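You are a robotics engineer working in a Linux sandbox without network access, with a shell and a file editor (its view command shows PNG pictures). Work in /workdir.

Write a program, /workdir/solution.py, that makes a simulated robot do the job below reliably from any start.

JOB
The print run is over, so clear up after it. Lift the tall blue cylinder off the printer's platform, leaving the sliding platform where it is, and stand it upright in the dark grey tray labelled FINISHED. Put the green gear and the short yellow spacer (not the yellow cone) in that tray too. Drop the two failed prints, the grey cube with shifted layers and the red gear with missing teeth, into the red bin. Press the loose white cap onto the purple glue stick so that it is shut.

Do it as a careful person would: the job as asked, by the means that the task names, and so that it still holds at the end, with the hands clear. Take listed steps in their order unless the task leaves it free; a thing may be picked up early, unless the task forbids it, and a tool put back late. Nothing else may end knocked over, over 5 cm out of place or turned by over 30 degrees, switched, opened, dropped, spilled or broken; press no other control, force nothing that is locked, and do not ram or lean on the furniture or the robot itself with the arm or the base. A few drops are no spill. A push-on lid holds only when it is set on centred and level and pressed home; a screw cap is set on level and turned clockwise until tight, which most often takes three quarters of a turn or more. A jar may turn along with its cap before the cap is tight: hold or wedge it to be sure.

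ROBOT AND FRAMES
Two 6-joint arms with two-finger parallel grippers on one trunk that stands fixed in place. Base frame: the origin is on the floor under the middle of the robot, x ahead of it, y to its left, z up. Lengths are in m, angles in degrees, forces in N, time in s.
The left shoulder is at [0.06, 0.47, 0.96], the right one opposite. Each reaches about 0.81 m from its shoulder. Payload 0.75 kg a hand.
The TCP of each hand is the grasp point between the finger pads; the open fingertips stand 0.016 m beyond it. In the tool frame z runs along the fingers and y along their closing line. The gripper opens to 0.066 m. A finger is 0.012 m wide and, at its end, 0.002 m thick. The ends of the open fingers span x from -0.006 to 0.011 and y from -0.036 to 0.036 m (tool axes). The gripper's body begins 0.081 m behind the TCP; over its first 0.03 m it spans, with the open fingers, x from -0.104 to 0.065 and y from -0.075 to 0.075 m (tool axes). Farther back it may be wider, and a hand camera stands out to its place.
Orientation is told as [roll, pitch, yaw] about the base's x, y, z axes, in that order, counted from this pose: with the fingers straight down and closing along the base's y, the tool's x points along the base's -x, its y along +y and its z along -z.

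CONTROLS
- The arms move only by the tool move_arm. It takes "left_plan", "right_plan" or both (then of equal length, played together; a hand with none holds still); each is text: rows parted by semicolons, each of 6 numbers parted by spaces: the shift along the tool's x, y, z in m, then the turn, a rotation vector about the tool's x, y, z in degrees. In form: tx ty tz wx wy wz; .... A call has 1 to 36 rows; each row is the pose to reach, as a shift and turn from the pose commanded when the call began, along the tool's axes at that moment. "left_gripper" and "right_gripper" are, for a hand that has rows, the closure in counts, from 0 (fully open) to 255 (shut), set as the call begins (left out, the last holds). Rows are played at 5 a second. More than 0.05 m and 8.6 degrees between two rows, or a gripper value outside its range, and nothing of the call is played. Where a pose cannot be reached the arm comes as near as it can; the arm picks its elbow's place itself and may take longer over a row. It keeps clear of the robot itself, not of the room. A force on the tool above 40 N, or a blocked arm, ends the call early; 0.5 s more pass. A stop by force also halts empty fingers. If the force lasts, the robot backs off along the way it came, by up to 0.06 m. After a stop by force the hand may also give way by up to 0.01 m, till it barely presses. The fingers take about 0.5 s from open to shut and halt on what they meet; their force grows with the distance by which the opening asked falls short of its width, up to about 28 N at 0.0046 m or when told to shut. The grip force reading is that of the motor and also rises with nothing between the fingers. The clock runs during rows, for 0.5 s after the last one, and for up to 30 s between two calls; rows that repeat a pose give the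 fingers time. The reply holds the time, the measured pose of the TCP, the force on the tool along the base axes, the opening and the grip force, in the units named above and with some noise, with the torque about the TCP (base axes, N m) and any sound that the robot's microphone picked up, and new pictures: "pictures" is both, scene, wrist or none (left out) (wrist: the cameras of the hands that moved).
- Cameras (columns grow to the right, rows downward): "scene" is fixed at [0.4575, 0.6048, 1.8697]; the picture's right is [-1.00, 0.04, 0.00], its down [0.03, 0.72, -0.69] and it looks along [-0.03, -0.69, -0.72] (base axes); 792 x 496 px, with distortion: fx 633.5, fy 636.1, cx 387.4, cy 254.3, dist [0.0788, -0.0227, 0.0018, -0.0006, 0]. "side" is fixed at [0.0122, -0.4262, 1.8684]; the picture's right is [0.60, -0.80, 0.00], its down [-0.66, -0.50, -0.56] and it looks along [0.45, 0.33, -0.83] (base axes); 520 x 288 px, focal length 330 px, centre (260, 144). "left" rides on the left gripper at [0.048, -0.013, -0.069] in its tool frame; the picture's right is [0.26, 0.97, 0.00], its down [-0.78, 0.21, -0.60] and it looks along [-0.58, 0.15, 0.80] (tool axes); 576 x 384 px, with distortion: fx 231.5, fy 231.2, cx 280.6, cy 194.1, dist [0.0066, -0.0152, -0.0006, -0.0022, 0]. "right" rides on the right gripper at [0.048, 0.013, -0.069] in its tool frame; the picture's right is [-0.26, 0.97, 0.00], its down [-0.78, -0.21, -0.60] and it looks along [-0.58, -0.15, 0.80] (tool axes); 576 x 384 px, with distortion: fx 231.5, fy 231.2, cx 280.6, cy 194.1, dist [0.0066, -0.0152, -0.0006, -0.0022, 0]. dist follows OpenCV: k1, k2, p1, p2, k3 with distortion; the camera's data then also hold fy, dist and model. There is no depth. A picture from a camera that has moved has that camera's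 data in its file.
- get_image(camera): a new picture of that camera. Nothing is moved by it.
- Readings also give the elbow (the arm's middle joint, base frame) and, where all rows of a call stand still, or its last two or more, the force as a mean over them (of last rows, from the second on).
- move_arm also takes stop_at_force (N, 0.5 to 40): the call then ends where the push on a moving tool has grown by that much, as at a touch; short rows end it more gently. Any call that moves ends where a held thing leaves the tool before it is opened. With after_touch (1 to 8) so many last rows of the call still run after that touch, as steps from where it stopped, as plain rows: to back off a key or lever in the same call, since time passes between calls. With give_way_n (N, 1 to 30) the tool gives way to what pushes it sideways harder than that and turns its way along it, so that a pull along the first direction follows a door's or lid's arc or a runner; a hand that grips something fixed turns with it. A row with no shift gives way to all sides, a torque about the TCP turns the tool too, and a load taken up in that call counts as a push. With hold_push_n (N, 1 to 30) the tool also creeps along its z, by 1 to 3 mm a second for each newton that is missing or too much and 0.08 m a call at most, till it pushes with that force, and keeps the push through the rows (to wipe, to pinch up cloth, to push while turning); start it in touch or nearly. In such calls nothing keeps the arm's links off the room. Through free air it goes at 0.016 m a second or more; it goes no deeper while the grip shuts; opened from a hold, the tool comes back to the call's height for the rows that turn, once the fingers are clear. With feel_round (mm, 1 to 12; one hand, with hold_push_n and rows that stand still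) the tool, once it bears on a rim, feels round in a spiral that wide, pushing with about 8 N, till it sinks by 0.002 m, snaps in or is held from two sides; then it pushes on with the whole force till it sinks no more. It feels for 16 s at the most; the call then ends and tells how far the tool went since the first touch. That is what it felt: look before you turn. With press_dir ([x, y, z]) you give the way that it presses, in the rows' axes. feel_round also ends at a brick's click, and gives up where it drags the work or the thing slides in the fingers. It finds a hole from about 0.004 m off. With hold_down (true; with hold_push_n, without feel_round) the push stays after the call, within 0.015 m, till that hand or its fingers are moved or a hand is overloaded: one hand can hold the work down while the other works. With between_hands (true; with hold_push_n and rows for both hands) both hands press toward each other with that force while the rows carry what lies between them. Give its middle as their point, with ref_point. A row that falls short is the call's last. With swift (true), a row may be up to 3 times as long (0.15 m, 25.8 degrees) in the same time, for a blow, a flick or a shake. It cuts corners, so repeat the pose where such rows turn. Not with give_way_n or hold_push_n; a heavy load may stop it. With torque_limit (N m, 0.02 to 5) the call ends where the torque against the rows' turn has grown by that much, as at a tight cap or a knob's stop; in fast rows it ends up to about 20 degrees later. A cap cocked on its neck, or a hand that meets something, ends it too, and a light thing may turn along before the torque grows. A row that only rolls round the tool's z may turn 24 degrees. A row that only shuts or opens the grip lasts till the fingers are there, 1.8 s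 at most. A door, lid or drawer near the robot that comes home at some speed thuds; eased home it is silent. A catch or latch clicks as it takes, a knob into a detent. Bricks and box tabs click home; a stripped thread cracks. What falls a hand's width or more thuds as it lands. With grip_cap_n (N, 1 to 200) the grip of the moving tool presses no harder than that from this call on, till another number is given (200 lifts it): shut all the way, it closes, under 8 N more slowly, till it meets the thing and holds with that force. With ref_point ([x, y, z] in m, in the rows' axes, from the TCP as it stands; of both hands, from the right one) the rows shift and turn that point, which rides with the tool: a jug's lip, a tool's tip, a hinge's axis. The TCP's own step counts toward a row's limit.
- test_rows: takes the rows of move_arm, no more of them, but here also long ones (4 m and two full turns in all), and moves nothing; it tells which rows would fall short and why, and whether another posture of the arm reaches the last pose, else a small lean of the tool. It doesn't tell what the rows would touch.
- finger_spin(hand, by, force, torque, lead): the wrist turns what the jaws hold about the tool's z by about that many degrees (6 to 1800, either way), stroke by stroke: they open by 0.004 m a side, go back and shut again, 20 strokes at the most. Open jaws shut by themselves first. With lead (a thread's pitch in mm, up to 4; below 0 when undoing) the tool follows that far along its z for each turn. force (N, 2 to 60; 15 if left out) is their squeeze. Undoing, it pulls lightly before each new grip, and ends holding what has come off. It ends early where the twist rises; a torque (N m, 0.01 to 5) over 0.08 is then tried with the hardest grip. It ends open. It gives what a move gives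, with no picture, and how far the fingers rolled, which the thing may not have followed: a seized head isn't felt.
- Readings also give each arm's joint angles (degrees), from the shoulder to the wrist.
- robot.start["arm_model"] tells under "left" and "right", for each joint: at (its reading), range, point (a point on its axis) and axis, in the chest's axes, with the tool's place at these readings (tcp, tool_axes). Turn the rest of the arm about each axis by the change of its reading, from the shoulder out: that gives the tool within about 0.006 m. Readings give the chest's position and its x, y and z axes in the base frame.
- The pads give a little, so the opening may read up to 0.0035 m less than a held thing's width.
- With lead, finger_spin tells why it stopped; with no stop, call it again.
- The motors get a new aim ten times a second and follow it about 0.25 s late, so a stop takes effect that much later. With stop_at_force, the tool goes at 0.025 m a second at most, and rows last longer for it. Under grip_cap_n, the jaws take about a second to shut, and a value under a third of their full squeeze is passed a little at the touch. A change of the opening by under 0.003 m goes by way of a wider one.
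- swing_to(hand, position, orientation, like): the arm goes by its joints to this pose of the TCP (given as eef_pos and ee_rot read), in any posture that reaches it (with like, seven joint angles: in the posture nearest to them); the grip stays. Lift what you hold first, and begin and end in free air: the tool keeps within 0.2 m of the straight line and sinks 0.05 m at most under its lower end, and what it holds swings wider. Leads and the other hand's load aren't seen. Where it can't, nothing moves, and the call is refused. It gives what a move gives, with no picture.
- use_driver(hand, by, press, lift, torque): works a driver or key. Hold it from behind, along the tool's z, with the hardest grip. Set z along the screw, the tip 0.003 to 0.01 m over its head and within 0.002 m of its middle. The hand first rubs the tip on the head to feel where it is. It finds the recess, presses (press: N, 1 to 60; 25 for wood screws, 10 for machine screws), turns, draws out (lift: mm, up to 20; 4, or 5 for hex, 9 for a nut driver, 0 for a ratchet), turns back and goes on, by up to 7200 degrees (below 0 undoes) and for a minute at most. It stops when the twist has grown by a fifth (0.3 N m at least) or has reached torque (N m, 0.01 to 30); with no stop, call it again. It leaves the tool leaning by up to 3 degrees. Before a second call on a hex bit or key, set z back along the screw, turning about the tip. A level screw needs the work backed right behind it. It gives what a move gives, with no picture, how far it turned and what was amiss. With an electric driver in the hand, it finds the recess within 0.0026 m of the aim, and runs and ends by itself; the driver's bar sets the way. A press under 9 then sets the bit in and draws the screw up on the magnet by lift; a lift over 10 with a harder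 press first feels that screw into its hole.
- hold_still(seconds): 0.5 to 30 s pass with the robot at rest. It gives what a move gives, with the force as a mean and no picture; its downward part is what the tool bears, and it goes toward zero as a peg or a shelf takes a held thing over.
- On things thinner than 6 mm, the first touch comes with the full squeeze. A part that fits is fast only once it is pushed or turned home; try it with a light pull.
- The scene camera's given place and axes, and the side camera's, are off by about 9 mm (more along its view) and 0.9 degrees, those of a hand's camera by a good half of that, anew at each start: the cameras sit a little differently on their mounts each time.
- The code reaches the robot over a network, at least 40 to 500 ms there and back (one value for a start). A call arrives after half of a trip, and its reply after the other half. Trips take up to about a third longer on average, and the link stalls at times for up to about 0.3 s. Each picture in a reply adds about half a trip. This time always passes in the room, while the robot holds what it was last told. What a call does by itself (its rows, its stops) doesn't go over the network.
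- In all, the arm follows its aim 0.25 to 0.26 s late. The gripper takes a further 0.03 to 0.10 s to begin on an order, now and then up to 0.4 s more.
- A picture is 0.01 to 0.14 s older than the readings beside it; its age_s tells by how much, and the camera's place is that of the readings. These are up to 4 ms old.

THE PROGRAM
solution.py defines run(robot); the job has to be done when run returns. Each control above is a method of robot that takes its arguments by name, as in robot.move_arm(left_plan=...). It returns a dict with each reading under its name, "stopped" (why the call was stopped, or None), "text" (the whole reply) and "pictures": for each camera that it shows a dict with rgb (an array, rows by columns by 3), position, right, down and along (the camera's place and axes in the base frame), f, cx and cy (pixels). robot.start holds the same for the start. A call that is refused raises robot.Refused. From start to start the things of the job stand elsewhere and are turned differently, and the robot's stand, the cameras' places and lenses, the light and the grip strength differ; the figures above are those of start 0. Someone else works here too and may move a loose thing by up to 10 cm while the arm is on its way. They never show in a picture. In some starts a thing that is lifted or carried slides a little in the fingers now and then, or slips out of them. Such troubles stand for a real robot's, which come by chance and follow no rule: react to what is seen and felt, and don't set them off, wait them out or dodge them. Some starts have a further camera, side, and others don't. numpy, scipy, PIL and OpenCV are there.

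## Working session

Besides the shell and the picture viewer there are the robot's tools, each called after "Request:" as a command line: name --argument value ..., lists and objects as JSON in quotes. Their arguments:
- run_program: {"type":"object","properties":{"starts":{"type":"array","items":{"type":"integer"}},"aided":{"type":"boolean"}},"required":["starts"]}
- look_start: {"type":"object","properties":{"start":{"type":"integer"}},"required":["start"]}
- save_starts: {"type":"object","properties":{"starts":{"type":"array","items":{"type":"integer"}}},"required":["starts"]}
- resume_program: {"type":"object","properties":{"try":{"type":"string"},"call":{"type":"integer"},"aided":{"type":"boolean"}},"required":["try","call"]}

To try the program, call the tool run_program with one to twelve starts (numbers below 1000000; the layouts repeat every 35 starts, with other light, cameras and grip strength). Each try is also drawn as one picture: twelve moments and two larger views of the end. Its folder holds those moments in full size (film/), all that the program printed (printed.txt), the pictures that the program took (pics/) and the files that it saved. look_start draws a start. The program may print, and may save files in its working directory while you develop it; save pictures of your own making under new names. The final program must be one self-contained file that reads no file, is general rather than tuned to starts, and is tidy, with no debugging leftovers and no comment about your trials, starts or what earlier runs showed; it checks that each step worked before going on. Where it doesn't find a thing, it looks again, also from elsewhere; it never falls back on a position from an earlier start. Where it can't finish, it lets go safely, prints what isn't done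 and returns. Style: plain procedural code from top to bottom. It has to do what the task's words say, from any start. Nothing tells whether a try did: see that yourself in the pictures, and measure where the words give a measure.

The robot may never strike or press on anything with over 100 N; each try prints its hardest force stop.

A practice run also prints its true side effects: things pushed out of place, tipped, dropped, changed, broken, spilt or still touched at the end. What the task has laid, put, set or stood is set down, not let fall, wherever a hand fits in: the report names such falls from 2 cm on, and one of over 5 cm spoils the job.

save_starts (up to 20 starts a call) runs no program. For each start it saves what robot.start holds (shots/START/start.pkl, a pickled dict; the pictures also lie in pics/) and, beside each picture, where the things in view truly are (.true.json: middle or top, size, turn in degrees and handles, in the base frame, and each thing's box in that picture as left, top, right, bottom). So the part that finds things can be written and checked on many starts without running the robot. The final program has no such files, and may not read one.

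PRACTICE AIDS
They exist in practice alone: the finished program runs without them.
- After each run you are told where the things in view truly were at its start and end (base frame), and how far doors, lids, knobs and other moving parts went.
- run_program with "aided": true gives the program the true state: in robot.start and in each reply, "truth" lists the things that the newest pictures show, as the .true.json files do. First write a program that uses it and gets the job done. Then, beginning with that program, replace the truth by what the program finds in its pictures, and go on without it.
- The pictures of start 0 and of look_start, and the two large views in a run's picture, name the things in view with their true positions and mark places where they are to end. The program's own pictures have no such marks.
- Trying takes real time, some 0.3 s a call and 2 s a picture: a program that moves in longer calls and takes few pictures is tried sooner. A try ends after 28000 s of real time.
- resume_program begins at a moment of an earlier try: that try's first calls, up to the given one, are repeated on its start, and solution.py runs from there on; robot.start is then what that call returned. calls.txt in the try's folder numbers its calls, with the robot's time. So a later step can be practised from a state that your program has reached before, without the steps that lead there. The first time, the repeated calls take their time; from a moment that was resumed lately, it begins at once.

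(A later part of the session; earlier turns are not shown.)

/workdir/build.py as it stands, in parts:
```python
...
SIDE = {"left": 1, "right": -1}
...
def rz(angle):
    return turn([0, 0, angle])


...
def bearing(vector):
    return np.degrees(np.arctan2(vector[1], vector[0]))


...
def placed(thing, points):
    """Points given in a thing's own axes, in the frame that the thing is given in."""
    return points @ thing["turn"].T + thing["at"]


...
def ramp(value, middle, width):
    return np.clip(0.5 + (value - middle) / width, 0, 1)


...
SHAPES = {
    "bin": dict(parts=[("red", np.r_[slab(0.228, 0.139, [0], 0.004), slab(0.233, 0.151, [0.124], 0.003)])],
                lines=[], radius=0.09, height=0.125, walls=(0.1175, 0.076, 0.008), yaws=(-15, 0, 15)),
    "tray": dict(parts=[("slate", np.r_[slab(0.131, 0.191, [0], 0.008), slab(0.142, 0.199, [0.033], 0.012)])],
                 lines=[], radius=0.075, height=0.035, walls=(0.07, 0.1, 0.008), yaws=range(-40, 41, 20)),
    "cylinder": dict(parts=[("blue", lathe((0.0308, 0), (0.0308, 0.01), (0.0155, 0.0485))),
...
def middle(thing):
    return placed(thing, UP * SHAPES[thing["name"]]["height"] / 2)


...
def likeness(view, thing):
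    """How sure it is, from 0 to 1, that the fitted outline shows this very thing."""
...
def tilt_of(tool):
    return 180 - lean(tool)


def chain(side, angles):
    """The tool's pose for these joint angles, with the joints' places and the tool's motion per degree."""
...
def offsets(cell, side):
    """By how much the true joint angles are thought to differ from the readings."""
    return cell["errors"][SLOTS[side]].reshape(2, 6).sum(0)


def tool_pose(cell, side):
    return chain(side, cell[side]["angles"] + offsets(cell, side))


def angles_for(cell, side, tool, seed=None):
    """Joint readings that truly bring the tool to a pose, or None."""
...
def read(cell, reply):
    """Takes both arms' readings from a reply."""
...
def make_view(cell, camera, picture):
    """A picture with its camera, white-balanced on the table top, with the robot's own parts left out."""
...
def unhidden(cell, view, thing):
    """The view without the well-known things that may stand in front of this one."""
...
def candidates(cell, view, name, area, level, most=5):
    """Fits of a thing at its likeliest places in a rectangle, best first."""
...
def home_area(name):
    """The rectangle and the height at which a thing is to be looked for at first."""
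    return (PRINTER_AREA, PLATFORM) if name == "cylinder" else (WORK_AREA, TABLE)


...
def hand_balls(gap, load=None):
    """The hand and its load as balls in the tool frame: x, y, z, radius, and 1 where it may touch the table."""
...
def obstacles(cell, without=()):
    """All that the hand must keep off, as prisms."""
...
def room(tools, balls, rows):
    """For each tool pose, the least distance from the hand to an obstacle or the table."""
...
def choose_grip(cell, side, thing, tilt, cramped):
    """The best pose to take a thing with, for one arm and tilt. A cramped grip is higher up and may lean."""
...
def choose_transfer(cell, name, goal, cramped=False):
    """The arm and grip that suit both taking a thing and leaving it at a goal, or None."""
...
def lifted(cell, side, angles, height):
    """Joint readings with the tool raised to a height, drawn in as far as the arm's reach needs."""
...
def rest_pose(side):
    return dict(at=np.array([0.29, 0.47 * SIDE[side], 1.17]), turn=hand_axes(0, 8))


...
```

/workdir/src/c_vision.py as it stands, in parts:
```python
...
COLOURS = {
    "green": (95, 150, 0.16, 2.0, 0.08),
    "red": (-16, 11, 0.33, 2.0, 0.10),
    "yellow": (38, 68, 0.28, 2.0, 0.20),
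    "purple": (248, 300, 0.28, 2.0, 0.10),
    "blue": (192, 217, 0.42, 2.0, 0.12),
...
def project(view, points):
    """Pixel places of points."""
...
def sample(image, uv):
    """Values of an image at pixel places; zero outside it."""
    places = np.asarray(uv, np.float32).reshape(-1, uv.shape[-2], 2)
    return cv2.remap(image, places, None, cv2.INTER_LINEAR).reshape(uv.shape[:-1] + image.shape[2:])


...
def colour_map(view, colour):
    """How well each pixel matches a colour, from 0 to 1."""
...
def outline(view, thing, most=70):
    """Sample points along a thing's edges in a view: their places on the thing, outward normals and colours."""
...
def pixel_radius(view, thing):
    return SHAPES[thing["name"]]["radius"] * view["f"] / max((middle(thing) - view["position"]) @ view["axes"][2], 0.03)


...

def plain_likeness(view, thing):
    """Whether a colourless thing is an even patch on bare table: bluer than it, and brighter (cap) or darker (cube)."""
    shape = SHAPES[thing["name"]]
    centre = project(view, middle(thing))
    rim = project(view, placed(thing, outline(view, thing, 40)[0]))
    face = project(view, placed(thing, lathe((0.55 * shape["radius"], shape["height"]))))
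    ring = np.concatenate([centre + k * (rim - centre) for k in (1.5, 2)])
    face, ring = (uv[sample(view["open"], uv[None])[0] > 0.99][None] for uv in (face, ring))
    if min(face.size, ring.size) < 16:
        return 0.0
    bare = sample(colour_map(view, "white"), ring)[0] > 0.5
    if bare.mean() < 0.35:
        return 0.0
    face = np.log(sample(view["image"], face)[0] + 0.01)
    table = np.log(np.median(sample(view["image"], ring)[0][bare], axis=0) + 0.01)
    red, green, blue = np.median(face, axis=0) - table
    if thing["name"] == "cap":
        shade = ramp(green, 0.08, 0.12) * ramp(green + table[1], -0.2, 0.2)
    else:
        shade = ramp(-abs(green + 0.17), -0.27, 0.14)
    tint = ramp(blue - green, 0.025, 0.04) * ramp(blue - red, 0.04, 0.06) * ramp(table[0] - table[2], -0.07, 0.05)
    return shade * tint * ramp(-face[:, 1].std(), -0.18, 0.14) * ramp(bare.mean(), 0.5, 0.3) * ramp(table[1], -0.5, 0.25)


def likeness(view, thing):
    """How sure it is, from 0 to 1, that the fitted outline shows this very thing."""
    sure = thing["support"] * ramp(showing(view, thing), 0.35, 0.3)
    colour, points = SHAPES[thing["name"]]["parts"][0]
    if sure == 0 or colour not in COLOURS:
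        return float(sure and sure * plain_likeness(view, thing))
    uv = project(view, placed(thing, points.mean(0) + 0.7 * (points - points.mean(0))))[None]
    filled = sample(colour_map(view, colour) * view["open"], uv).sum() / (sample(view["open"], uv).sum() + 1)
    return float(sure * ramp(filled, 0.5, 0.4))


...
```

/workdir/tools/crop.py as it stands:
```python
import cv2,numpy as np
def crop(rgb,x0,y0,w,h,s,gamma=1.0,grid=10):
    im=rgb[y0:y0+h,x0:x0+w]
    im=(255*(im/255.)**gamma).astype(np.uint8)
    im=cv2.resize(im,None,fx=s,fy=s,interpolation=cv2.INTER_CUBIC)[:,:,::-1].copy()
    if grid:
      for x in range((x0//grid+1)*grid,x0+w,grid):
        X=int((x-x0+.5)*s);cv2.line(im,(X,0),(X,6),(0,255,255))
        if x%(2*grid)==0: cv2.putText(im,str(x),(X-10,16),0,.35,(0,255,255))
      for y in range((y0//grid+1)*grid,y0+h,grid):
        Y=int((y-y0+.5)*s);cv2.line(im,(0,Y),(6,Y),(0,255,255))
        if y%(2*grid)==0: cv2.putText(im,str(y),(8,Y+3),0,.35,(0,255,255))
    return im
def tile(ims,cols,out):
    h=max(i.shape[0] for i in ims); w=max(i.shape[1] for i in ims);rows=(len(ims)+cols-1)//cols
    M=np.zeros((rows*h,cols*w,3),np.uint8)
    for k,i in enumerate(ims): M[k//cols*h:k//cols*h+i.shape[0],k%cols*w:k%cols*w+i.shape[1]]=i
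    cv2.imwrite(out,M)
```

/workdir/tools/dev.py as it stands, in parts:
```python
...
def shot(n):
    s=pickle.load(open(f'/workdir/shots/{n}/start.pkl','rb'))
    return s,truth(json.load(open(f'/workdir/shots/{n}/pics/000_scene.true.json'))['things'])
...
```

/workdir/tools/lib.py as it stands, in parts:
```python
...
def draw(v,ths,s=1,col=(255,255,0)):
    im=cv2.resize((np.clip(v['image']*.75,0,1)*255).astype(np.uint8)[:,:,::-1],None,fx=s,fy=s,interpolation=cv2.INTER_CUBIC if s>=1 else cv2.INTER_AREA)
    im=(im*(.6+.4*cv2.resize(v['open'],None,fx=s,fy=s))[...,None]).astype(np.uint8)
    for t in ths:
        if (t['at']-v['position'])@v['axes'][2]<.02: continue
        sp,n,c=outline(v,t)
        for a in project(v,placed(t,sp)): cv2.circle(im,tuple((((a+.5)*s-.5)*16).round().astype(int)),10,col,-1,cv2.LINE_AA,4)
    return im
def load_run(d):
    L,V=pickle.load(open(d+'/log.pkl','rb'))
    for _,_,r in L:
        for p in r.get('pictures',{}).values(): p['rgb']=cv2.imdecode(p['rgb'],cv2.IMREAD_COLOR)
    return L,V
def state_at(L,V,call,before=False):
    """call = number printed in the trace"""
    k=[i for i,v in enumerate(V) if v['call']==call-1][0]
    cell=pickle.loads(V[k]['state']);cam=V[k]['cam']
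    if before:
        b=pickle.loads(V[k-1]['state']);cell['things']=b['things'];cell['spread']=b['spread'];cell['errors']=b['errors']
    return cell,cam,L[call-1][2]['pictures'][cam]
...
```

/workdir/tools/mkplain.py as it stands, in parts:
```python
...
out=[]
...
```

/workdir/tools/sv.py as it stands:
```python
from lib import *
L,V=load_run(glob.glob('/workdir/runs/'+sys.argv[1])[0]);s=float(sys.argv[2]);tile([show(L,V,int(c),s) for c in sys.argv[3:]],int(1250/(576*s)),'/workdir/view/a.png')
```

```bash
cd /workdir && cat > tools/bplain.py <<'E'
from aplain import *
def new(d):
    r,f=d['ring'],d['face2'];ro=r['open']>.99;fo=f['open']>.99
    if fo.sum()<8: return 0,{}
    plain=ro&(r['col']<.5);bare=plain&(r['hsv'][:,1]<.3)&(r['hsv'][:,2]>.3)
    if bare.sum()<10: return 0,{}
    face=np.log(f['rgb'][fo]+.01);ring=np.log(r['rgb'][bare]+.01)
    level=np.median(face[:,1]);g=level-np.median(ring[:,1])
    tint=np.median(ring-ring[:,1:2],0);ft=np.median(face-face[:,1:2],0)
    mad=np.percentile(abs(face[:,1]-level),60)
    t=dict(bg=ramp(ft[2]-tint[2],.04,.03),fbr=ramp(ft[2]-ft[0],.03 if d['name']=='cube' else -.01,.06),br=ramp(ft[2]-ft[0]-tint[2]+tint[0],.05,.04),even=ramp(-mad,-.06,.07),pure=ramp(bare.sum()/plain.sum(),.6,.2),trb=ramp(tint[0]-tint[2],-.09,.05))
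    if d['name']=='cube': t.update(hi=ramp(-level,0.0,.1),lo=ramp(level,-.85,.2),g=ramp(-g,-.3,.2))
    else: t.update(g=ramp(g,.06,.1),lo=ramp(level,-.25,.15))
    return d['support']*ramp(d['showing'],.35,.3)*np.prod(list(t.values())),t
for name in ('cube','cap'):
    for hand in (1,0):
        S=[d for d in D if d['name']==name and (d['cam'] in SIDE)==hand]
        P=[d for d in S if d['dist']<.012 and d['at'][2]<.96 and d['showing']>.6];N=[d for d in S if d['dist']>.04]
        print(name,hand,len(P),len(N))
        for lab,fn in (('old',lambda d:d['sure']),('new',lambda d:new(d)[0])):
            p=np.array([fn(d) for d in P]);n=np.array([fn(d) for d in N])
            print('  ',lab,'pos>.45/.6',(p>.45).sum(),(p>.6).sum(),'neg>.25/.4/.6',(n>.25).sum(),(n>.4).sum(),(n>.6).sum())
        if len(sys.argv)>1:
          for d in P:
            s,t=new(d)
            if s<.45: print('     miss',d['run'][5:],d['call'],'sup %.2f px %.0f'%(d['support'],d['px']),{k:round(float(v),1) for k,v in t.items() if v<.9})
          for d in N:
            s,t=new(d)
            if s>.4: print('     false',d['run'][5:],d['call'],d['cam'],d['at'].round(2),'%.2f px %.0f d %.2f'%(s,d['px'],d['dist']))
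E
python3 tools/bplain.py x
```

```text
cube 1 119 1382
   old pos>.45/.6 93 81 neg>.25/.4/.6 53 25 2
   new pos>.45/.6 96 86 neg>.25/.4/.6 7 2 0
     miss 008_start4 59 sup 0.44 px 20 {'bg': 0.1, 'fbr': 0.4, 'br': 0.0, 'even': 0.0, 'lo': 0.0}
     miss 009_start7 35 sup 0.89 px 15 {'even': 0.8, 'g': 0.0}
     miss 009_start7 75 sup 0.89 px 17 {'even': 0.8, 'g': 0.0}
     miss 009_start7 80 sup 0.78 px 14 {'even': 0.9, 'g': 0.5}
     miss 009_start13 83 sup 0.38 px 32 {'bg': 0.9, 'even': 0.8}
     miss 009_start16 88 sup 0.53 px 36 {'even': 0.5}
     miss 009_start19 11 sup 0.65 px 8 {'even': 0.3}
     miss 009_start19 13 sup 0.79 px 8 {'even': 0.0}
     miss 009_start19 38 sup 0.72 px 13 {'even': 0.0}
     miss 009_start19 40 sup 0.66 px 12 {'even': 0.0}
     miss 009_start19 40 sup 0.57 px 12 {'even': 0.0}
     miss 009_start19 42 sup 0.73 px 13 {'fbr': 0.3, 'br': 0.3, 'even': 0.0, 'lo': 0.8}
     miss 009_start19 42 sup 0.73 px 13 {'fbr': 0.3, 'br': 0.3, 'even': 0.0, 'lo': 0.8}
     miss 009_start19 47 sup 0.53 px 13 {'even': 0.0}
     miss 009_start19 47 sup 0.59 px 13 {'even': 0.0}
     miss 009_start19 76 sup 0.83 px 15 {'even': 0.0}
     miss 009_start19 78 sup 0.82 px 18 {'even': 0.0}
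     miss 009_start19 80 sup 0.87 px 14 {'even': 0.0}
     miss 009_start19 85 sup 0.71 px 13 {'even': 0.0}
     miss 009_start19 87 sup 0.81 px 17 {'even': 0.0}
     miss 009_start19 89 sup 0.79 px 18 {'even': 0.0, 'pure': 0.6, 'lo': 0.7}
     miss 009_start19 96 sup 0.72 px 13 {'even': 0.0}
     miss 009_start19 99 sup 0.79 px 13 {'even': 0.0}
     false 008_start1 95 left [ 0.75 -0.62  0.95] 0.60 px 4 d 0.70
     false 009_start15 123 left [0.75 0.01 0.94] 0.44 px 9 d 0.27
cube 0 20 281
   old pos>.45/.6 16 16 neg>.25/.4/.6 9 1 1
   new pos>.45/.6 16 16 neg>.25/.4/.6 2 0 0
     miss 009_start7 67 sup 0.88 px 7 {'even': 0.8, 'pure': 0.8, 'g': 0.0}
     miss 009_start7 119 sup 0.89 px 7 {'even': 0.7, 'pure': 0.2, 'lo': 0.6, 'g': 0.7}
     miss 009_start19 30 sup 0.87 px 7 {'even': 0.0, 'pure': 0.0, 'lo': 0.5}
     miss 009_start19 68 sup 0.91 px 7 {'even': 0.0, 'pure': 0.4, 'lo': 0.6}
cap 1 98 1093
   old pos>.45/.6 77 68 neg>.25/.4/.6 58 22 3
   new pos>.45/.6 85 71 neg>.25/.4/.6 66 26 5
     miss 008_start1 95 sup 0.63 px 33 {'trb': 0.7}
     miss 008_start1 116 sup 0.83 px 29 {'fbr': 0.8, 'lo': 0.4}
     miss 008_start2 14 sup 0.74 px 9 {}
     miss 008_start2 112 sup 0.88 px 29 {'bg': 0.0, 'fbr': 0.0, 'br': 0.4, 'lo': 0.7}
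     miss 008_start4 86 sup 0.42 px 16 {'bg': 0.6, 'even': 0.0}
     miss 008_start5 121 sup 0.57 px 30 {'even': 0.8}
     miss 008_start6 110 sup 0.74 px 29 {'bg': 0.2, 'fbr': 0.0, 'br': 0.6, 'lo': 0.9}
     miss 008_start6 110 sup 0.67 px 28 {'bg': 0.3, 'fbr': 0.0, 'br': 0.6, 'lo': 0.9}
     miss 009_start10 121 sup 0.71 px 30 {'fbr': 0.9, 'br': 0.3, 'even': 0.2}
     miss 009_start12 5 sup 0.57 px 10 {'bg': 0.0, 'br': 0.1, 'even': 0.0, 'g': 0.7, 'lo': 0.8}
     miss 009_start13 124 sup 0.79 px 28 {'bg': 0.9, 'fbr': 0.4, 'even': 0.9, 'lo': 0.6}
     miss 009_start15 117 sup 0.63 px 27 {'fbr': 0.4, 'even': 0.6, 'lo': 0.5}
     miss 009_start16 5 sup 0.87 px 12 {'fbr': 0.5}
     false 008_start1 4 left [0.57 0.37 0.94] 0.46 px 7 d 0.31
     false 008_start1 76 left [ 0.61 -0.69  0.94] 0.45 px 5 d 0.89
     false 008_start1 95 left [ 0.62 -0.67  0.94] 0.50 px 4 d 0.87
     false 008_start1 95 left [ 0.59 -0.62  0.95] 0.42 px 5 d 0.82
     false 008_start3 97 right [0.77 0.49 0.95] 0.64 px 4 d 0.57
     false 008_start3 104 right [0.76 0.48 0.95] 0.44 px 5 d 0.57
     false 008_start4 4 left [0.57 0.46 0.94] 0.41 px 7 d 0.31
     false 008_start5 4 left [0.68 0.39 0.94] 0.47 px 6 d 0.34
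     false 008_start6 6 left [0.62 0.33 0.94] 0.46 px 7 d 0.32
     false 008_start6 90 right [0.76 0.54 0.95] 0.65 px 4 d 0.57
     false 008_start6 97 right [0.75 0.52 0.95] 0.63 px 5 d 0.55
     false 008_start8 4 left [0.62 0.41 0.94] 0.41 px 7 d 0.31
     false 008_start9 4 left [0.68 0.36 0.94] 0.49 px 6 d 0.31
     false 009_start7 7 left [0.72 0.48 0.94] 0.46 px 6 d 0.44
     false 009_start7 7 left [0.57 0.48 0.94] 0.45 px 7 d 0.32
     false 009_start7 99 left [0.72 0.47 0.94] 0.44 px 7 d 0.43
     false 009_start11 5 left [0.63 0.23 0.94] 0.47 px 7 d 0.33
     false 009_start11 122 right [0.67 0.59 0.95] 0.69 px 4 d 0.64
     false 009_start12 7 left [0.63 0.42 0.94] 0.41 px 7 d 0.32
     false 009_start12 100 left [ 0.65 -0.57  0.94] 0.47 px 5 d 0.83
     false 009_start13 5 left [0.63 0.31 0.94] 0.46 px 7 d 0.32
     false 009_start15 5 left [0.58 0.22 0.94] 0.47 px 7 d 0.32
     false 009_start15 97 right [0.62 0.59 0.95] 0.46 px 4 d 0.64
     false 009_start16 110 right [0.59 0.42 0.95] 0.63 px 6 d 0.36
     false 009_start17 5 left [0.68 0.2  0.94] 0.46 px 6 d 0.34
     false 009_start17 119 left [0.66 0.18 0.94] 0.46 px 14 d 0.31
cap 0 30 328
   old pos>.45/.6 29 29 neg>.25/.4/.6 29 14 11
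   new pos>.45/.6 29 29 neg>.25/.4/.6 42 33 21
     miss 008_start4 1 sup 0.65 px 5 {'bg': 0.1, 'br': 0.8, 'even': 0.2, 'g': 0.0}
     false 008_start2 1 scene [0.45 0.08 0.94] 0.75 px 8 d 9.00
     false 008_start3 1 scene [0.37 0.04 0.94] 0.94 px 9 d 9.00
     false 008_start3 1 scene [ 0.56 -0.47  0.94] 0.50 px 7 d 9.00
     false 008_start3 1 side [0.39 0.06 0.94] 0.92 px 4 d 9.00
     false 008_start4 1 scene [0.56 0.58 0.94] 0.55 px 6 d 0.39
     false 008_start5 1 scene [0.43 0.2  0.94] 0.93 px 6 d 0.04
     false 008_start5 1 scene [0.65 0.5  0.94] 0.41 px 5 d 0.40
     false 009_start7 1 side [0.57 0.55 0.94] 0.62 px 3 d 0.37
     false 009_start7 28 side [0.56 0.55 0.94] 0.57 px 3 d 0.36
     false 009_start7 48 side [0.56 0.55 0.94] 0.55 px 3 d 0.37
     false 009_start10 1 scene [0.45 0.04 0.94] 0.83 px 7 d 9.00
     false 009_start10 1 side [0.67 0.36 0.94] 0.69 px 4 d 9.00
     false 009_start10 1 side [0.67 0.36 0.94] 0.70 px 4 d 9.00
     false 009_start10 27 side [0.66 0.36 0.94] 0.61 px 4 d 0.37
     false 009_start10 27 side [0.66 0.36 0.94] 0.63 px 4 d 0.37
     false 009_start11 1 scene [0.41 0.03 0.94] 0.92 px 5 d 9.00
     false 009_start11 1 scene [0.64 0.33 0.94] 0.48 px 5 d 9.00
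     false 009_start11 1 side [0.41 0.03 0.94] 0.87 px 4 d 9.00
     false 009_start11 26 scene [0.62 0.31 0.94] 0.45 px 5 d 0.37
     false 009_start11 63 scene [0.62 0.31 0.94] 0.48 px 5 d 0.37
     false 009_start11 82 scene [0.62 0.3  0.94] 0.44 px 5 d 0.37
     false 009_start11 82 scene [0.62 0.3  0.94] 0.41 px 5 d 0.37
     false 009_start14 1 side [ 0.66 -0.6   0.94] 0.55 px 3 d 0.76
     false 009_start15 1 scene [ 0.35 -0.02  0.94] 0.88 px 6 d 9.00
     false 009_start15 1 side [0.34 0.   0.94] 0.92 px 4 d 9.00
     false 009_start17 1 scene [ 0.47 -0.05  0.94] 0.84 px 6 d 9.00
     false 009_start17 1 side [0.68 0.25 0.94] 0.90 px 4 d 9.00
     false 009_start17 1 side [0.68 0.25 0.94] 0.89 px 4 d 9.00
     false 009_start17 27 side [0.68 0.26 0.94] 0.93 px 4 d 0.38
     false 009_start17 27 side [0.68 0.26 0.94] 0.94 px 4 d 0.38
     false 009_start17 27 side [ 0.66 -0.44  0.94] 0.53 px 5 d 0.46
     false 009_start17 65 side [0.68 0.26 0.94] 0.92 px 4 d 0.38
     false 009_start17 65 side [0.68 0.26 0.94] 0.94 px 4 d 0.38
```

```bash
cd /workdir && cat > tools/bplain.py <<'E'
from aplain import *
def new(d,soft=.75,gg=-.5):
    r,f=d['ring'],d['face2'];ro=r['open']>.99;fo=f['open']>.99
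    if fo.sum()<8: return 0,{}
    plain=ro&(r['col']<.5);bare=plain&(r['hsv'][:,1]<.3)&(r['hsv'][:,2]>.25)
    if bare.sum()<10: return 0,{}
    face=np.log(f['rgb'][fo]+.01);ring=np.log(r['rgb'][bare]+.01)
    level=np.median(face[:,1]);g=level-np.median(ring[:,1])
    tint=np.median(ring-ring[:,1:2],0);ft=np.median(face-face[:,1:2],0)
    mad=np.percentile(abs(face[:,1]-level),60)
    t=dict(bg=ramp(ft[2]-tint[2],.04,.03),br=ramp(ft[2]-ft[0]-tint[2]+tint[0],.05,.04),even=soft+(1-soft)*ramp(-mad,-.06,.07),pure=ramp(bare.sum()/plain.sum(),.6,.2))
    if d['name']=='cube': t.update(hi=ramp(-abs(level+.45),-.47,.1),fbr=ramp(ft[2]-ft[0],.04,.06),g=ramp(-g,gg,.2))
    else: t.update(g=ramp(g,.06,.1),lo=ramp(level,-.22,.15),even=ramp(-mad,-.06,.07),trb=ramp(tint[0]-tint[2],-.09,.05))
    return d['support']*ramp(d['showing'],.35,.3)*np.prod(list(t.values())),t
for name in ('cube','cap'):
    for hand in (1,0):
        S=[d for d in D if d['name']==name and (d['cam'] in SIDE)==hand and d['dist']<5]
        P=[d for d in S if d['dist']<.012 and d['at'][2]<.96 and d['showing']>.6];N=[d for d in S if d['dist']>.05 and (d['px']>8 or not hand)]
        print(name,hand,len(P),len(N))
        for lab,fn in [('old',lambda d:d['sure'])]+[((s,g),lambda d,s=s,g=g:new(d,s,g)[0]) for s,g in (((.6,-.5),(.8,-.5),(1,-.5),(.8,-9)) if name=='cube' else [(1,1)])]:
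            p=np.array([fn(d) for d in P]);n=np.array([fn(d) for d in N])
            print('  ',lab,'pos>.45/.6',(p>.45).sum(),(p>.6).sum(),'neg>.25/.4/.6',(n>.25).sum(),(n>.4).sum(),(n>.6).sum())
        if name=='cube':
          for d in N:
            s,t=new(d,.8,-9)
            if s>.4: print('     false',d['run'][5:],d['call'],d['cam'],d['at'].round(2),'%.2f px %.0f d %.2f'%(s,d['px'],d['dist']))
E
python3 tools/bplain.py | head -50
```

```text
cube 1 119 1106
   old pos>.45/.6 93 81 neg>.25/.4/.6 35 18 1
   (0.6, -0.5) pos>.45/.6 105 88 neg>.25/.4/.6 7 2 0
   (0.8, -0.5) pos>.45/.6 111 94 neg>.25/.4/.6 10 3 1
   (1, -0.5) pos>.45/.6 114 99 neg>.25/.4/.6 11 7 1
   (0.8, -9) pos>.45/.6 111 98 neg>.25/.4/.6 11 4 1
     false 009_start7 85 left [0.55 0.52 0.94] 0.45 px 12 d 0.35
     false 009_start10 96 right [0.28 0.14 0.94] 0.42 px 17 d 0.31
     false 009_start12 9 right [ 0.43 -0.08  0.94] 0.45 px 11 d 0.11
     false 009_start15 123 left [0.75 0.01 0.94] 0.61 px 9 d 0.27
cube 0 20 281
   old pos>.45/.6 16 16 neg>.25/.4/.6 9 1 1
   (0.6, -0.5) pos>.45/.6 18 16 neg>.25/.4/.6 18 4 0
   (0.8, -0.5) pos>.45/.6 18 18 neg>.25/.4/.6 29 10 0
   (1, -0.5) pos>.45/.6 18 18 neg>.25/.4/.6 31 19 6
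   (0.8, -9) pos>.45/.6 19 19 neg>.25/.4/.6 42 30 19
     false 008_start1 1 side [0.56 0.47 0.94] 0.66 px 4 d 0.63
     false 008_start1 1 side [0.56 0.46 0.94] 0.75 px 4 d 0.62
     false 008_start4 1 scene [0.56 0.57 0.94] 0.55 px 7 d 0.40
     false 008_start9 1 side [0.68 0.46 0.94] 0.62 px 3 d 0.62
     false 009_start7 1 side [0.56 0.5  0.94] 0.48 px 4 d 0.34
     false 009_start7 28 side [0.56 0.55 0.94] 0.62 px 4 d 0.38
     false 009_start7 47 scene [0.57 0.55 0.94] 0.40 px 6 d 0.38
     false 009_start7 48 side [0.56 0.55 0.94] 0.65 px 4 d 0.39
     false 009_start10 1 side [0.67 0.37 0.94] 0.48 px 4 d 0.56
     false 009_start10 1 side [0.67 0.35 0.94] 0.77 px 4 d 0.55
     false 009_start10 27 side [0.66 0.37 0.94] 0.73 px 4 d 0.40
     false 009_start10 27 side [0.66 0.35 0.94] 0.72 px 4 d 0.39
     false 009_start11 1 scene [0.65 0.33 0.94] 0.64 px 5 d 0.66
     false 009_start11 26 scene [0.62 0.31 0.94] 0.62 px 5 d 0.40
     false 009_start11 63 scene [0.62 0.31 0.94] 0.64 px 5 d 0.40
     false 009_start11 63 scene [0.62 0.29 0.94] 0.43 px 5 d 0.38
     false 009_start11 82 scene [0.62 0.31 0.94] 0.62 px 5 d 0.39
     false 009_start13 27 scene [0.62 0.41 0.94] 0.42 px 6 d 0.40
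     false 009_start13 51 scene [0.62 0.4  0.94] 0.40 px 6 d 0.39
     false 009_start13 70 scene [0.62 0.41 0.94] 0.57 px 6 d 0.40
     false 009_start16 1 scene [0.55 0.45 0.94] 0.65 px 6 d 0.55
     false 009_start16 1 scene [0.55 0.43 0.94] 0.58 px 6 d 0.54
     false 009_start16 26 scene [0.57 0.45 0.94] 0.62 px 6 d 0.39
     false 009_start16 26 scene [0.57 0.47 0.94] 0.70 px 6 d 0.40
     false 009_start16 52 scene [0.57 0.45 0.94] 0.61 px 6 d 0.39
     false 009_start16 52 scene [0.57 0.46 0.94] 0.70 px 6 d 0.40
     false 009_start16 73 scene [0.57 0.47 0.94] 0.68 px 6 d 0.40
     false 009_start16 73 scene [0.57 0.45 0.94] 0.63 px 6 d 0.39
     false 009_start19 1 side [0.67 0.49 0.94] 0.48 px 3 d 0.56
     false 009_start19 31 side [0.66 0.48 0.94] 0.48 px 3 d 0.41
cap 1 98 718
   old pos>.45/.6 77 68 neg>.25/.4/.6 13 1 0
   (1, 1) pos>.45/.6 86 79 neg>.25/.4/.6 13 2 0
cap 0 30 269
```

```bash
cd /workdir && python3 - <<'E'
import re
s=open('src/c_vision.py').read()
a=s.index('def plain_likeness');b=s.index('def likeness')
s=s[:a]+'''def plain_likeness(view, thing):
    """Whether a colourless thing is an even patch on bare table: bluer than it, and bright (cap) or dull (cube)."""
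    centre = project(view, middle(thing))
    rim = project(view, placed(thing, outline(view, thing, 40)[0]))
    top = SHAPES[thing["name"]]["parts"][-1][1]
    top = top[top[:, 2] == top[:, 2].max()]
    face = project(view, placed(thing, np.concatenate([top.mean(0) + k * (top - top.mean(0)) for k in (0.3, 0.6)])))[None]
    ring = np.concatenate([centre + k * (rim - centre) for k in (1.5, 2)])[None]
    plain = (sample(view["open"], ring) > 0.99) & (np.max([sample(colour_map(view, c), ring) for c in COLOURS], axis=0) < 0.5)
    _, saturation, value = sample(view["hsv"], ring)[plain].T
    face = np.log(sample(view["image"], face)[sample(view["open"], face) > 0.99] + 0.01)
    table = np.log(sample(view["image"], ring)[plain][(saturation < 0.3) & (value > 0.25)] + 0.01)
    if len(face) < 8 or len(table) < 10:
        return 0.0
    level = np.median(face[:, 1])
    brighter = level - np.median(table[:, 1])
    even = ramp(-np.percentile(np.abs(face[:, 1] - level), 60), -0.06, 0.07)
    own, other = (np.median(colour[:, 2:] - colour[:, :2], axis=0) for colour in (face, table))
    if thing["name"] == "cap":
        shade = even * ramp(brighter, 0.06, 0.1) * ramp(level, -0.22, 0.15) * ramp(-other[0], -0.09, 0.05)
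    else:
        shade = (0.75 + 0.25 * even) * ramp(-brighter, -0.45, 0.2) * ramp(-abs(level + 0.45), -0.47, 0.1) * ramp(own[0], 0.04, 0.06)
    return shade * ramp(own[0] - other[0], 0.05, 0.04) * ramp(own[1] - other[1], 0.04, 0.03) * ramp(len(table) / plain.sum(), 0.6, 0.2)


'''+s[b:]
open('src/c_vision.py','w').write(s)
E
python3 tools/dcube.py 009_start19 78 80 85 87 | cut -c1-70| grep -v "sure 0.00"; python3 tools/dcube.py 009_start7 35 75 80 | cut -c1-70| grep -v "sure 0.00"
cat > tools/lane.py <<'E'
from lib import *
for n in map(int,sys.argv[1:]):
    s,T=shot(n)
    cell=dict(things={k:dict(name=k,at=t[:3].copy(),turn=rz(t[3]),trust=1) for k,t in T.items()},left=dict(load=None),right=dict(load=None),printer=T['cylinder'][:2])
    tray=cell['things']['tray'];out=[]
    for k in ('green gear','spacer'): cell['things'].pop(k)
    for spot in ((.021,.051),(-.021,.051),(.021,0),(.021,-.051)):
        cell['things']['cylinder']['at']=placed(tray,np.r_[spot,.004]);o=[]
        for k in ('cube','red gear'):
            p=choose_transfer(cell,k,'bin');o.append('%s%.0f %.0f m%.0f'%(p['side'][0],tilt_of(p['tool']),p['room']*1e3,p['merit']) if p else 'NONE')
        out.append(', '.join(o))
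    print(n,' | '.join(out),flush=True)
E
python3 tools/lane.py 7 19 8 9 5 > /tmp/e1 & python3 tools/lane.py 22 1 34 20 31 > /tmp/e2; wait; cat /tmp/e1 /tmp/e2
```

```text
78 [ 0.554 -0.052  0.941] sup 0.82 sure 0.62 show 1.00 px 18 bare 0.40
80 [ 0.554 -0.054  0.943] sup 0.87 sure 0.64 show 1.00 px 14 bare 0.38
85 [ 0.555 -0.05   0.939] sup 0.72 sure 0.54 show 1.00 px 13 bare 0.51
87 [ 0.553 -0.053  0.94 ] sup 0.81 sure 0.61 show 1.00 px 17 bare 0.42
35 [0.42  0.038 0.941] sup 0.89 sure 0.29 show 1.00 px 15 bare 0.48 g 
75 [0.419 0.035 0.942] sup 0.89 sure 0.32 show 1.00 px 17 bare 0.37 g 
75 [ 0.711 -0.372  0.941] sup 0.51 sure 0.10 show 1.00 px 12 bare 0.80
80 [0.419 0.032 0.941] sup 0.76 sure 0.35 show 1.00 px 14 bare 0.53 g 
7 l28 1 m-30, l20 14 m15 | l28 -1 m-41, l20 14 m15 | r30 6 m-41, l20 14 m15 | r30 6 m-41, l20 14 m15
19 r35 6 m-32, r55 6 m3 | r35 6 m-32, r55 6 m3 | r35 6 m-32, r55 6 m3 | r25 6 m-39, r55 6 m3
8 l50 14 m7, l25 14 m15 | l50 14 m7, l25 14 m15 | l50 14 m7, l25 14 m15 | l50 14 m7, l25 14 m15
9 l50 14 m3, l40 14 m13 | l50 14 m3, l40 14 m13 | l50 14 m3, l40 14 m13 | l50 14 m3, l40 14 m13
5 r55 7 m2, l40 14 m13 | r55 7 m2, l40 14 m13 | r55 7 m2, l40 14 m13 | r55 7 m2, l40 14 m13
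22 l25 14 m12, l30 14 m14 | l25 14 m12, l30 14 m14 | l25 14 m12, l30 14 m14 | l25 14 m12, l30 14 m14
1 l20 14 m15, l25 14 m15 | l20 14 m15, l25 14 m15 | l20 14 m15, l25 14 m15 | l20 14 m15, l25 14 m15
34 r40 14 m12, r35 14 m13 | r40 14 m12, r35 14 m13 | r40 14 m12, r35 14 m13 | r40 14 m12, r35 14 m13
20 l40 14 m12, l40 14 m13 | l40 14 m12, l40 14 m13 | l40 14 m12, l40 14 m13 | l40 14 m12, l40 14 m13
31 l40 14 m12, r35 14 m14 | l40 14 m12, r35 14 m14 | l40 14 m12, r35 14 m14 | l40 14 m12, r35 14 m14
```

```bash
cd /workdir && cat > /tmp/x.py <<'E'
import sys;sys.path.insert(0,'/workdir/tools')
from lib import *
import lib
r0=lib.ramp
L,V=load_run('runs/009_start7')
for c in (35,75,80):
    cell,cam,pic=state_at(L,V,c);v=make_view(cell,cam,pic)
    f=candidates(cell,v,'cube',*home_area('cube'))[0];log=[]
    def r(a,b,w):
        o=r0(a,b,w)
        if np.ndim(a)==0: log.append('%.2f>%.1f'%(a,o))
        return o
    lib.ramp=r;s=lib.likeness(unhidden(cell,v,f),f);lib.ramp=r0
    print(c,round(s,2),round(f['sure'],2),log)
uv=project(v,middle(f)).astype(int)
im=cv2.resize(pic['rgb'][uv[1]-45:uv[1]+45,uv[0]-45:uv[0]+45,::-1],None,fx=5,fy=5,interpolation=cv2.INTER_CUBIC)
d=draw(v,[f],5)[5*(uv[1]-45):5*(uv[1]+45),5*(uv[0]-45):5*(uv[0]+45)]
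cv2.imwrite('view/a.png',np.hstack([im,d]))
E
python3 /tmp/x.py
```

```text
35 0.29 0.29 ['0.87>1.0', '-0.04>0.8', '-0.48>0.3', '-0.20>1.0', '0.14>1.0', '0.24>1.0', '0.14>1.0', '0.93>1.0']
75 0.32 0.32 ['0.73>1.0', '-0.04>0.8', '-0.47>0.4', '-0.19>1.0', '0.13>1.0', '0.25>1.0', '0.14>1.0', '0.80>1.0']
80 0.35 0.35 ['0.92>1.0', '-0.03>0.9', '-0.45>0.5', '-0.14>1.0', '0.12>1.0', '0.18>1.0', '0.11>1.0', '0.99>1.0']
```

View /workdir/view/a.png

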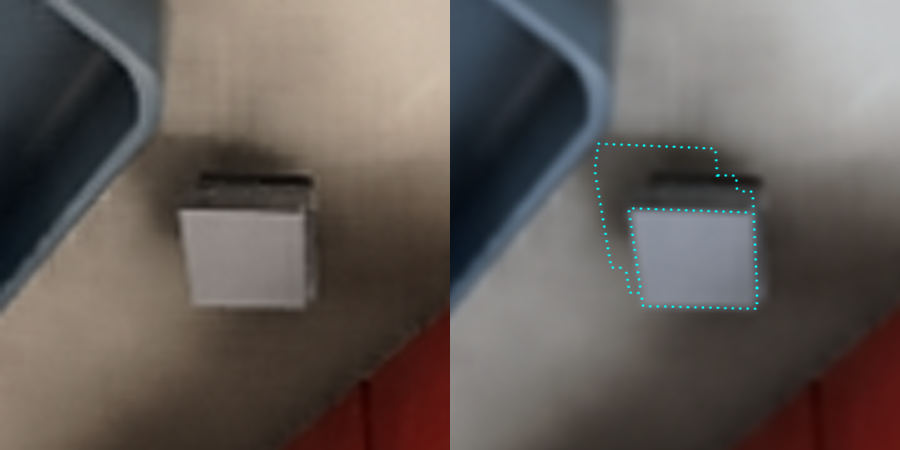

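```bash
cd /workdir && python3 - <<'E'
s=open('src/c_vision.py').read()
s=s.replace('''        shade = (0.75 + 0.25 * even) * ramp(-brighter, -0.45, 0.2) * ramp(-abs(level + 0.45), -0.47, 0.1) * ramp(own[0], 0.04, 0.06)
''','''        shade = (0.75 + 0.25 * even) * ramp(-abs(level + 0.45), -0.47, 0.1) * ramp(own[0], 0.04, 0.06)
        shade *= 1 if pixel_radius(view, thing) > 10 else ramp(-brighter, -0.35, 0.2)
''')
open('src/c_vision.py','w').write(s)
E
cat > tools/lane.py <<'E'
from lib import *
for n in map(int,sys.argv[1:]):
    s,T=shot(n)
    cell=dict(things={k:dict(name=k,at=t[:3].copy(),turn=rz(t[3]),trust=1) for k,t in T.items()},left=dict(load=None),right=dict(load=None),printer=T['cylinder'][:2])
    tray=cell['things']['tray']
    for k in ('green gear','spacer'): cell['things'].pop(k)
    for spot in ((.021,.051),(.021,-.051)):
        cell['things']['cylinder']['at']=placed(tray,np.r_[spot,.004])
        for side in SIDE:
          for cr in (0,1):
            print(n,spot,side[0],cr,' '.join('%d:%.0f'%(t,1000*choose_grip(cell,side,cell['things']['cube'],t,cr)['room']) for t in range(-20,60,10)))
E
python3 tools/lane.py 7 19
```

```text
7 (0.021, 0.051) l 0 -20:-13 -10:-inf 0:-inf 10:-13 20:-14 30:-9 40:-3 50:-2
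7 (0.021, 0.051) l 1 -20:1 -10:-11 0:-14 10:-13 20:-4 30:-0 40:-2 50:-2
7 (0.021, 0.051) r 0 -20:-inf -10:-inf 0:-inf 10:-inf 20:1 30:-2 40:-3 50:-4
7 (0.021, 0.051) r 1 -20:-inf -10:-inf 0:-inf 10:-inf 20:5 30:7 40:-0 50:-2
7 (0.021, -0.051) l 0 -20:-13 -10:-inf 0:-inf 10:-13 20:-14 30:-9 40:-3 50:-2
7 (0.021, -0.051) l 1 -20:1 -10:-11 0:-14 10:-13 20:-4 30:-0 40:-2 50:-2
7 (0.021, -0.051) r 0 -20:-inf -10:-inf 0:-inf 10:-inf 20:2 30:6 40:-1 50:-4
7 (0.021, -0.051) r 1 -20:-inf -10:-inf 0:-inf 10:-inf 20:7 30:7 40:3 50:-2
19 (0.021, 0.051) l 0 -20:-inf -10:-inf 0:-inf 10:-inf 20:-inf 30:-inf 40:-inf 50:-18
19 (0.021, 0.051) l 1 -20:-inf -10:-inf 0:-inf 10:-inf 20:-inf 30:-inf 40:-inf 50:-18
19 (0.021, 0.051) r 0 -20:-inf -10:-inf 0:-inf 10:-inf 20:-inf 30:9 40:2 50:-1
19 (0.021, 0.051) r 1 -20:-inf -10:-inf 0:-inf 10:-inf 20:-inf 30:14 40:4 50:3
19 (0.021, -0.051) l 0 -20:-inf -10:-inf 0:-inf 10:-inf 20:-inf 30:-inf 40:-inf 50:-18
19 (0.021, -0.051) l 1 -20:-inf -10:-inf 0:-inf 10:-inf 20:-inf 30:-inf 40:-inf 50:-18
19 (0.021, -0.051) r 0 -20:-inf -10:-inf 0:-inf 10:-inf 20:-inf 30:4 40:-7 50:-7
19 (0.021, -0.051) r 1 -20:-inf -10:-inf 0:-inf 10:-inf 20:-inf 30:4 40:-1 50:-3
```

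```bash
cd /workdir && sed -n '/== see_to cube/,/see_to cube ->/p' runs/009_start17/trace.txt | cut -c1-190 | head -32;  python3 tools/sv.py 009_start17 1 90 91 2>&1 | tail -1
```

```text
 73  == see_to cube
 73   plan cube bin () ('right', 35, 14)
 74   gap 55.0 -> 54.3
 75   travel right True [ 402. -345. 1014.] tilt 35 miss 2 q [  2  -3 109  35  76 -94]
 76   see right want cube OK [11.8  1.7  0.3] bin,cap,cub,red 
 77   slide True [ 403. -323.  984.] miss [ 0.7 -0.1  0.8] 0.2 F [ 3. -2.  6.]
 78   see right want cube OK [11.8  1.8  0.3] bin,cap,cub,red 
 79   slide True [ 405. -307.  961.] miss [-0.2 -0.8  0.1] 0.3 F [ 4. -0.  6.]
 80   gap 0.0 -> 25.1
 81   slide True [ 404. -307.  981.] miss [ 0.9  0.8 -0.5] 0.2 F [-2.  2. -9.]
 82   slide True [ 403. -319. 1012.] miss [ 0.7 -1.1  0.8] 0.2 F [-2.  1. -8.]
 83   see right want None   bin,cap,cub load [10.2  0.  18.1] [12.8  2.7  0.4] lean 0.5/2
 84   travel right True [ 609. -101. 1006.] tilt 35 miss 7 q [ 29  50  28  18  76 -34]
 85   see right want bin MISSING [13.3  0.6  0.6] cub load [10.   0.  18.1] [13.8  2.5 -2.3] lean 0.5/2
 86   see scene want bin OK [13.3  0.7  0.6] bin,cap,red,sti 
 88   slide True [ 608. -101.  993.] miss [0.6 0.3 0.2] 0.3 F [14.  8. -1.]
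 89   slide True [ 608. -101.  981.] miss [ 1.1 -0.   6.1] 0.6 F [30. 16.  7.]
 90   gap 36.0 -> 35.7
 91   slide True [ 610. -101. 1027.] miss [  0.4  -0.9 -15. ] 1.4 F [7. 4. 3.]
 92   slide True [ 601. -117. 1051.] miss [-0.3 -0.4 -1. ] 0.5 F [ 8.  5. -3.]
 93    ## moved cube [ -4. -21.   0.] tilt 0
 93    ## moved bin [ -7. -22.   0.] tilt 0
 93   travel right True [ 290. -470. 1170.] tilt 8 miss 1 q [  0 -26  94  -1 106   1]
 95   == comb cube
 95   comb cube -> False
 95  see_to cube -> True
IndexError: list index out of range
```

```bash
cd /workdir && cat > /tmp/x.py <<'E'
import sys;sys.path.insert(0,'/workdir/tools')
from lib import *
L,V=load_run('runs/009_start17')
cell,cam,pic=state_at(L,V,86);side='right';cell['heard']='';cell['robot']=None
print('bin',cell['things']['bin']['at'],bearing(cell['things']['bin']['turn'][:,0]))
rows=obstacles(cell);cell[side]['load']=None
for c in range(87,94):
    n,k,r=L[c-1];
    if 'right_eef_pos' in r: read(cell,r)
    t=tool_pose(cell,side)
    print(c,n,t['at'],'q',cell[side]['angles'].round(),'room %.0f'%(1000*room([t],hand_balls(cell[side]['gap']),rows)[0]),r.get('right_wrist_force'),len(k.get('right_plan','').split(';')))
    if c==92: keep=pickle.loads(pickle.dumps(cell))
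cell=keep;arm=cell[side];end=angles_for(cell,side,rest_pose(side));balls=hand_balls(arm['gap'])
for height in (0, 1.04, 1.09, 1.14, 1.19, 1.24, 1.29):
    route = [arm["angles"], lifted(cell, side, arm["angles"], height), lifted(cell, side, end, height), end]
    steps = np.concatenate([np.linspace(a, b, int(np.abs(b - a).max() / 3) + 2) for a, b in zip(route, route[1:])])
    tools = [chain(side, angles + offsets(cell, side)) for angles in steps]
    free = room(tools, balls, rows);print(height,chain(side,route[1])['at'],(free[:12]*1000).round())
E
python3 /tmp/x.py; grep -n "^ *9[0-4]\|^9[0-4]" runs/009_start17/calls.txt | cut -c1-150
```

```text
bin [ 0.593 -0.139  0.94 ] -0.12297674140125776
87 move_arm [ 0.607 -0.101  0.989] q [ 29.  48.  34.  19.  72. -35.] room 11 [10.6, 6.6, -2.4] 2
88 move_arm [ 0.609 -0.101  0.993] q [ 29.  48.  33.  19.  72. -35.] room 11 [13.9, 7.8, -1.3] 2
89 move_arm [ 0.61  -0.101  0.987] q [ 29.  48.  35.  19.  70. -36.] room 11 [29.7, 15.8, 6.6] 2
90 move_arm [ 0.61  -0.102  0.988] q [ 29.  48.  35.  18.  70. -36.] room 9 [1.8, 1.9, -0.1] 3
91 move_arm [ 0.61  -0.102  1.012] q [ 29.  55.  15.  17.  83. -31.] room 10 [7.2, 4.5, 2.8] 5
92 move_arm [ 0.601 -0.117  1.05 ] q [ 28.  49.  21.  18.  84. -32.] room 6 [8.5, 5.2, -2.7] 5
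93 move_arm [ 0.29 -0.47  1.17] q [  0. -26.  94.  -1. 106.   1.] room 241 [9.2, 1.0, 8.6] 18
0 [ 0.591 -0.121  1.047] [ 6.  6.  6. 17. 22. 19. 14. 21. 32. 42. 56. 71.]
1.04 [ 0.591 -0.121  1.047] [ 6.  6.  6. 17. 22. 19. 14. 21. 32. 42. 56. 71.]
1.09 [ 0.558 -0.138  1.087] [ 6. 12. 18. 25. 31. 37. 43. 43. 41. 34. 34. 44.]
1.14 [ 0.53  -0.153  1.136] [ 6. 18. 31. 40. 50. 62. 66. 69. 69. 69. 70. 76.]
1.19 [ 0.494 -0.172  1.186] [  6.  21.  35.  46.  61.  71.  76.  84.  95. 107. 107. 111.]
1.24 [ 0.45  -0.196  1.236] [  6.  24.  38.  53.  70.  77.  86.  99. 113. 128. 143. 157.]
1.29 [ 0.433 -0.205  1.252] [  6.  24.  38.  53.  71.  78.  88. 100. 115. 131. 146. 160.]
90:90 136.9 s move_arm
91:91 138.5 s move_arm
92:92 142.7 s move_arm
93:93 142.8 s get_image
94:94 143.3 s get_image
```

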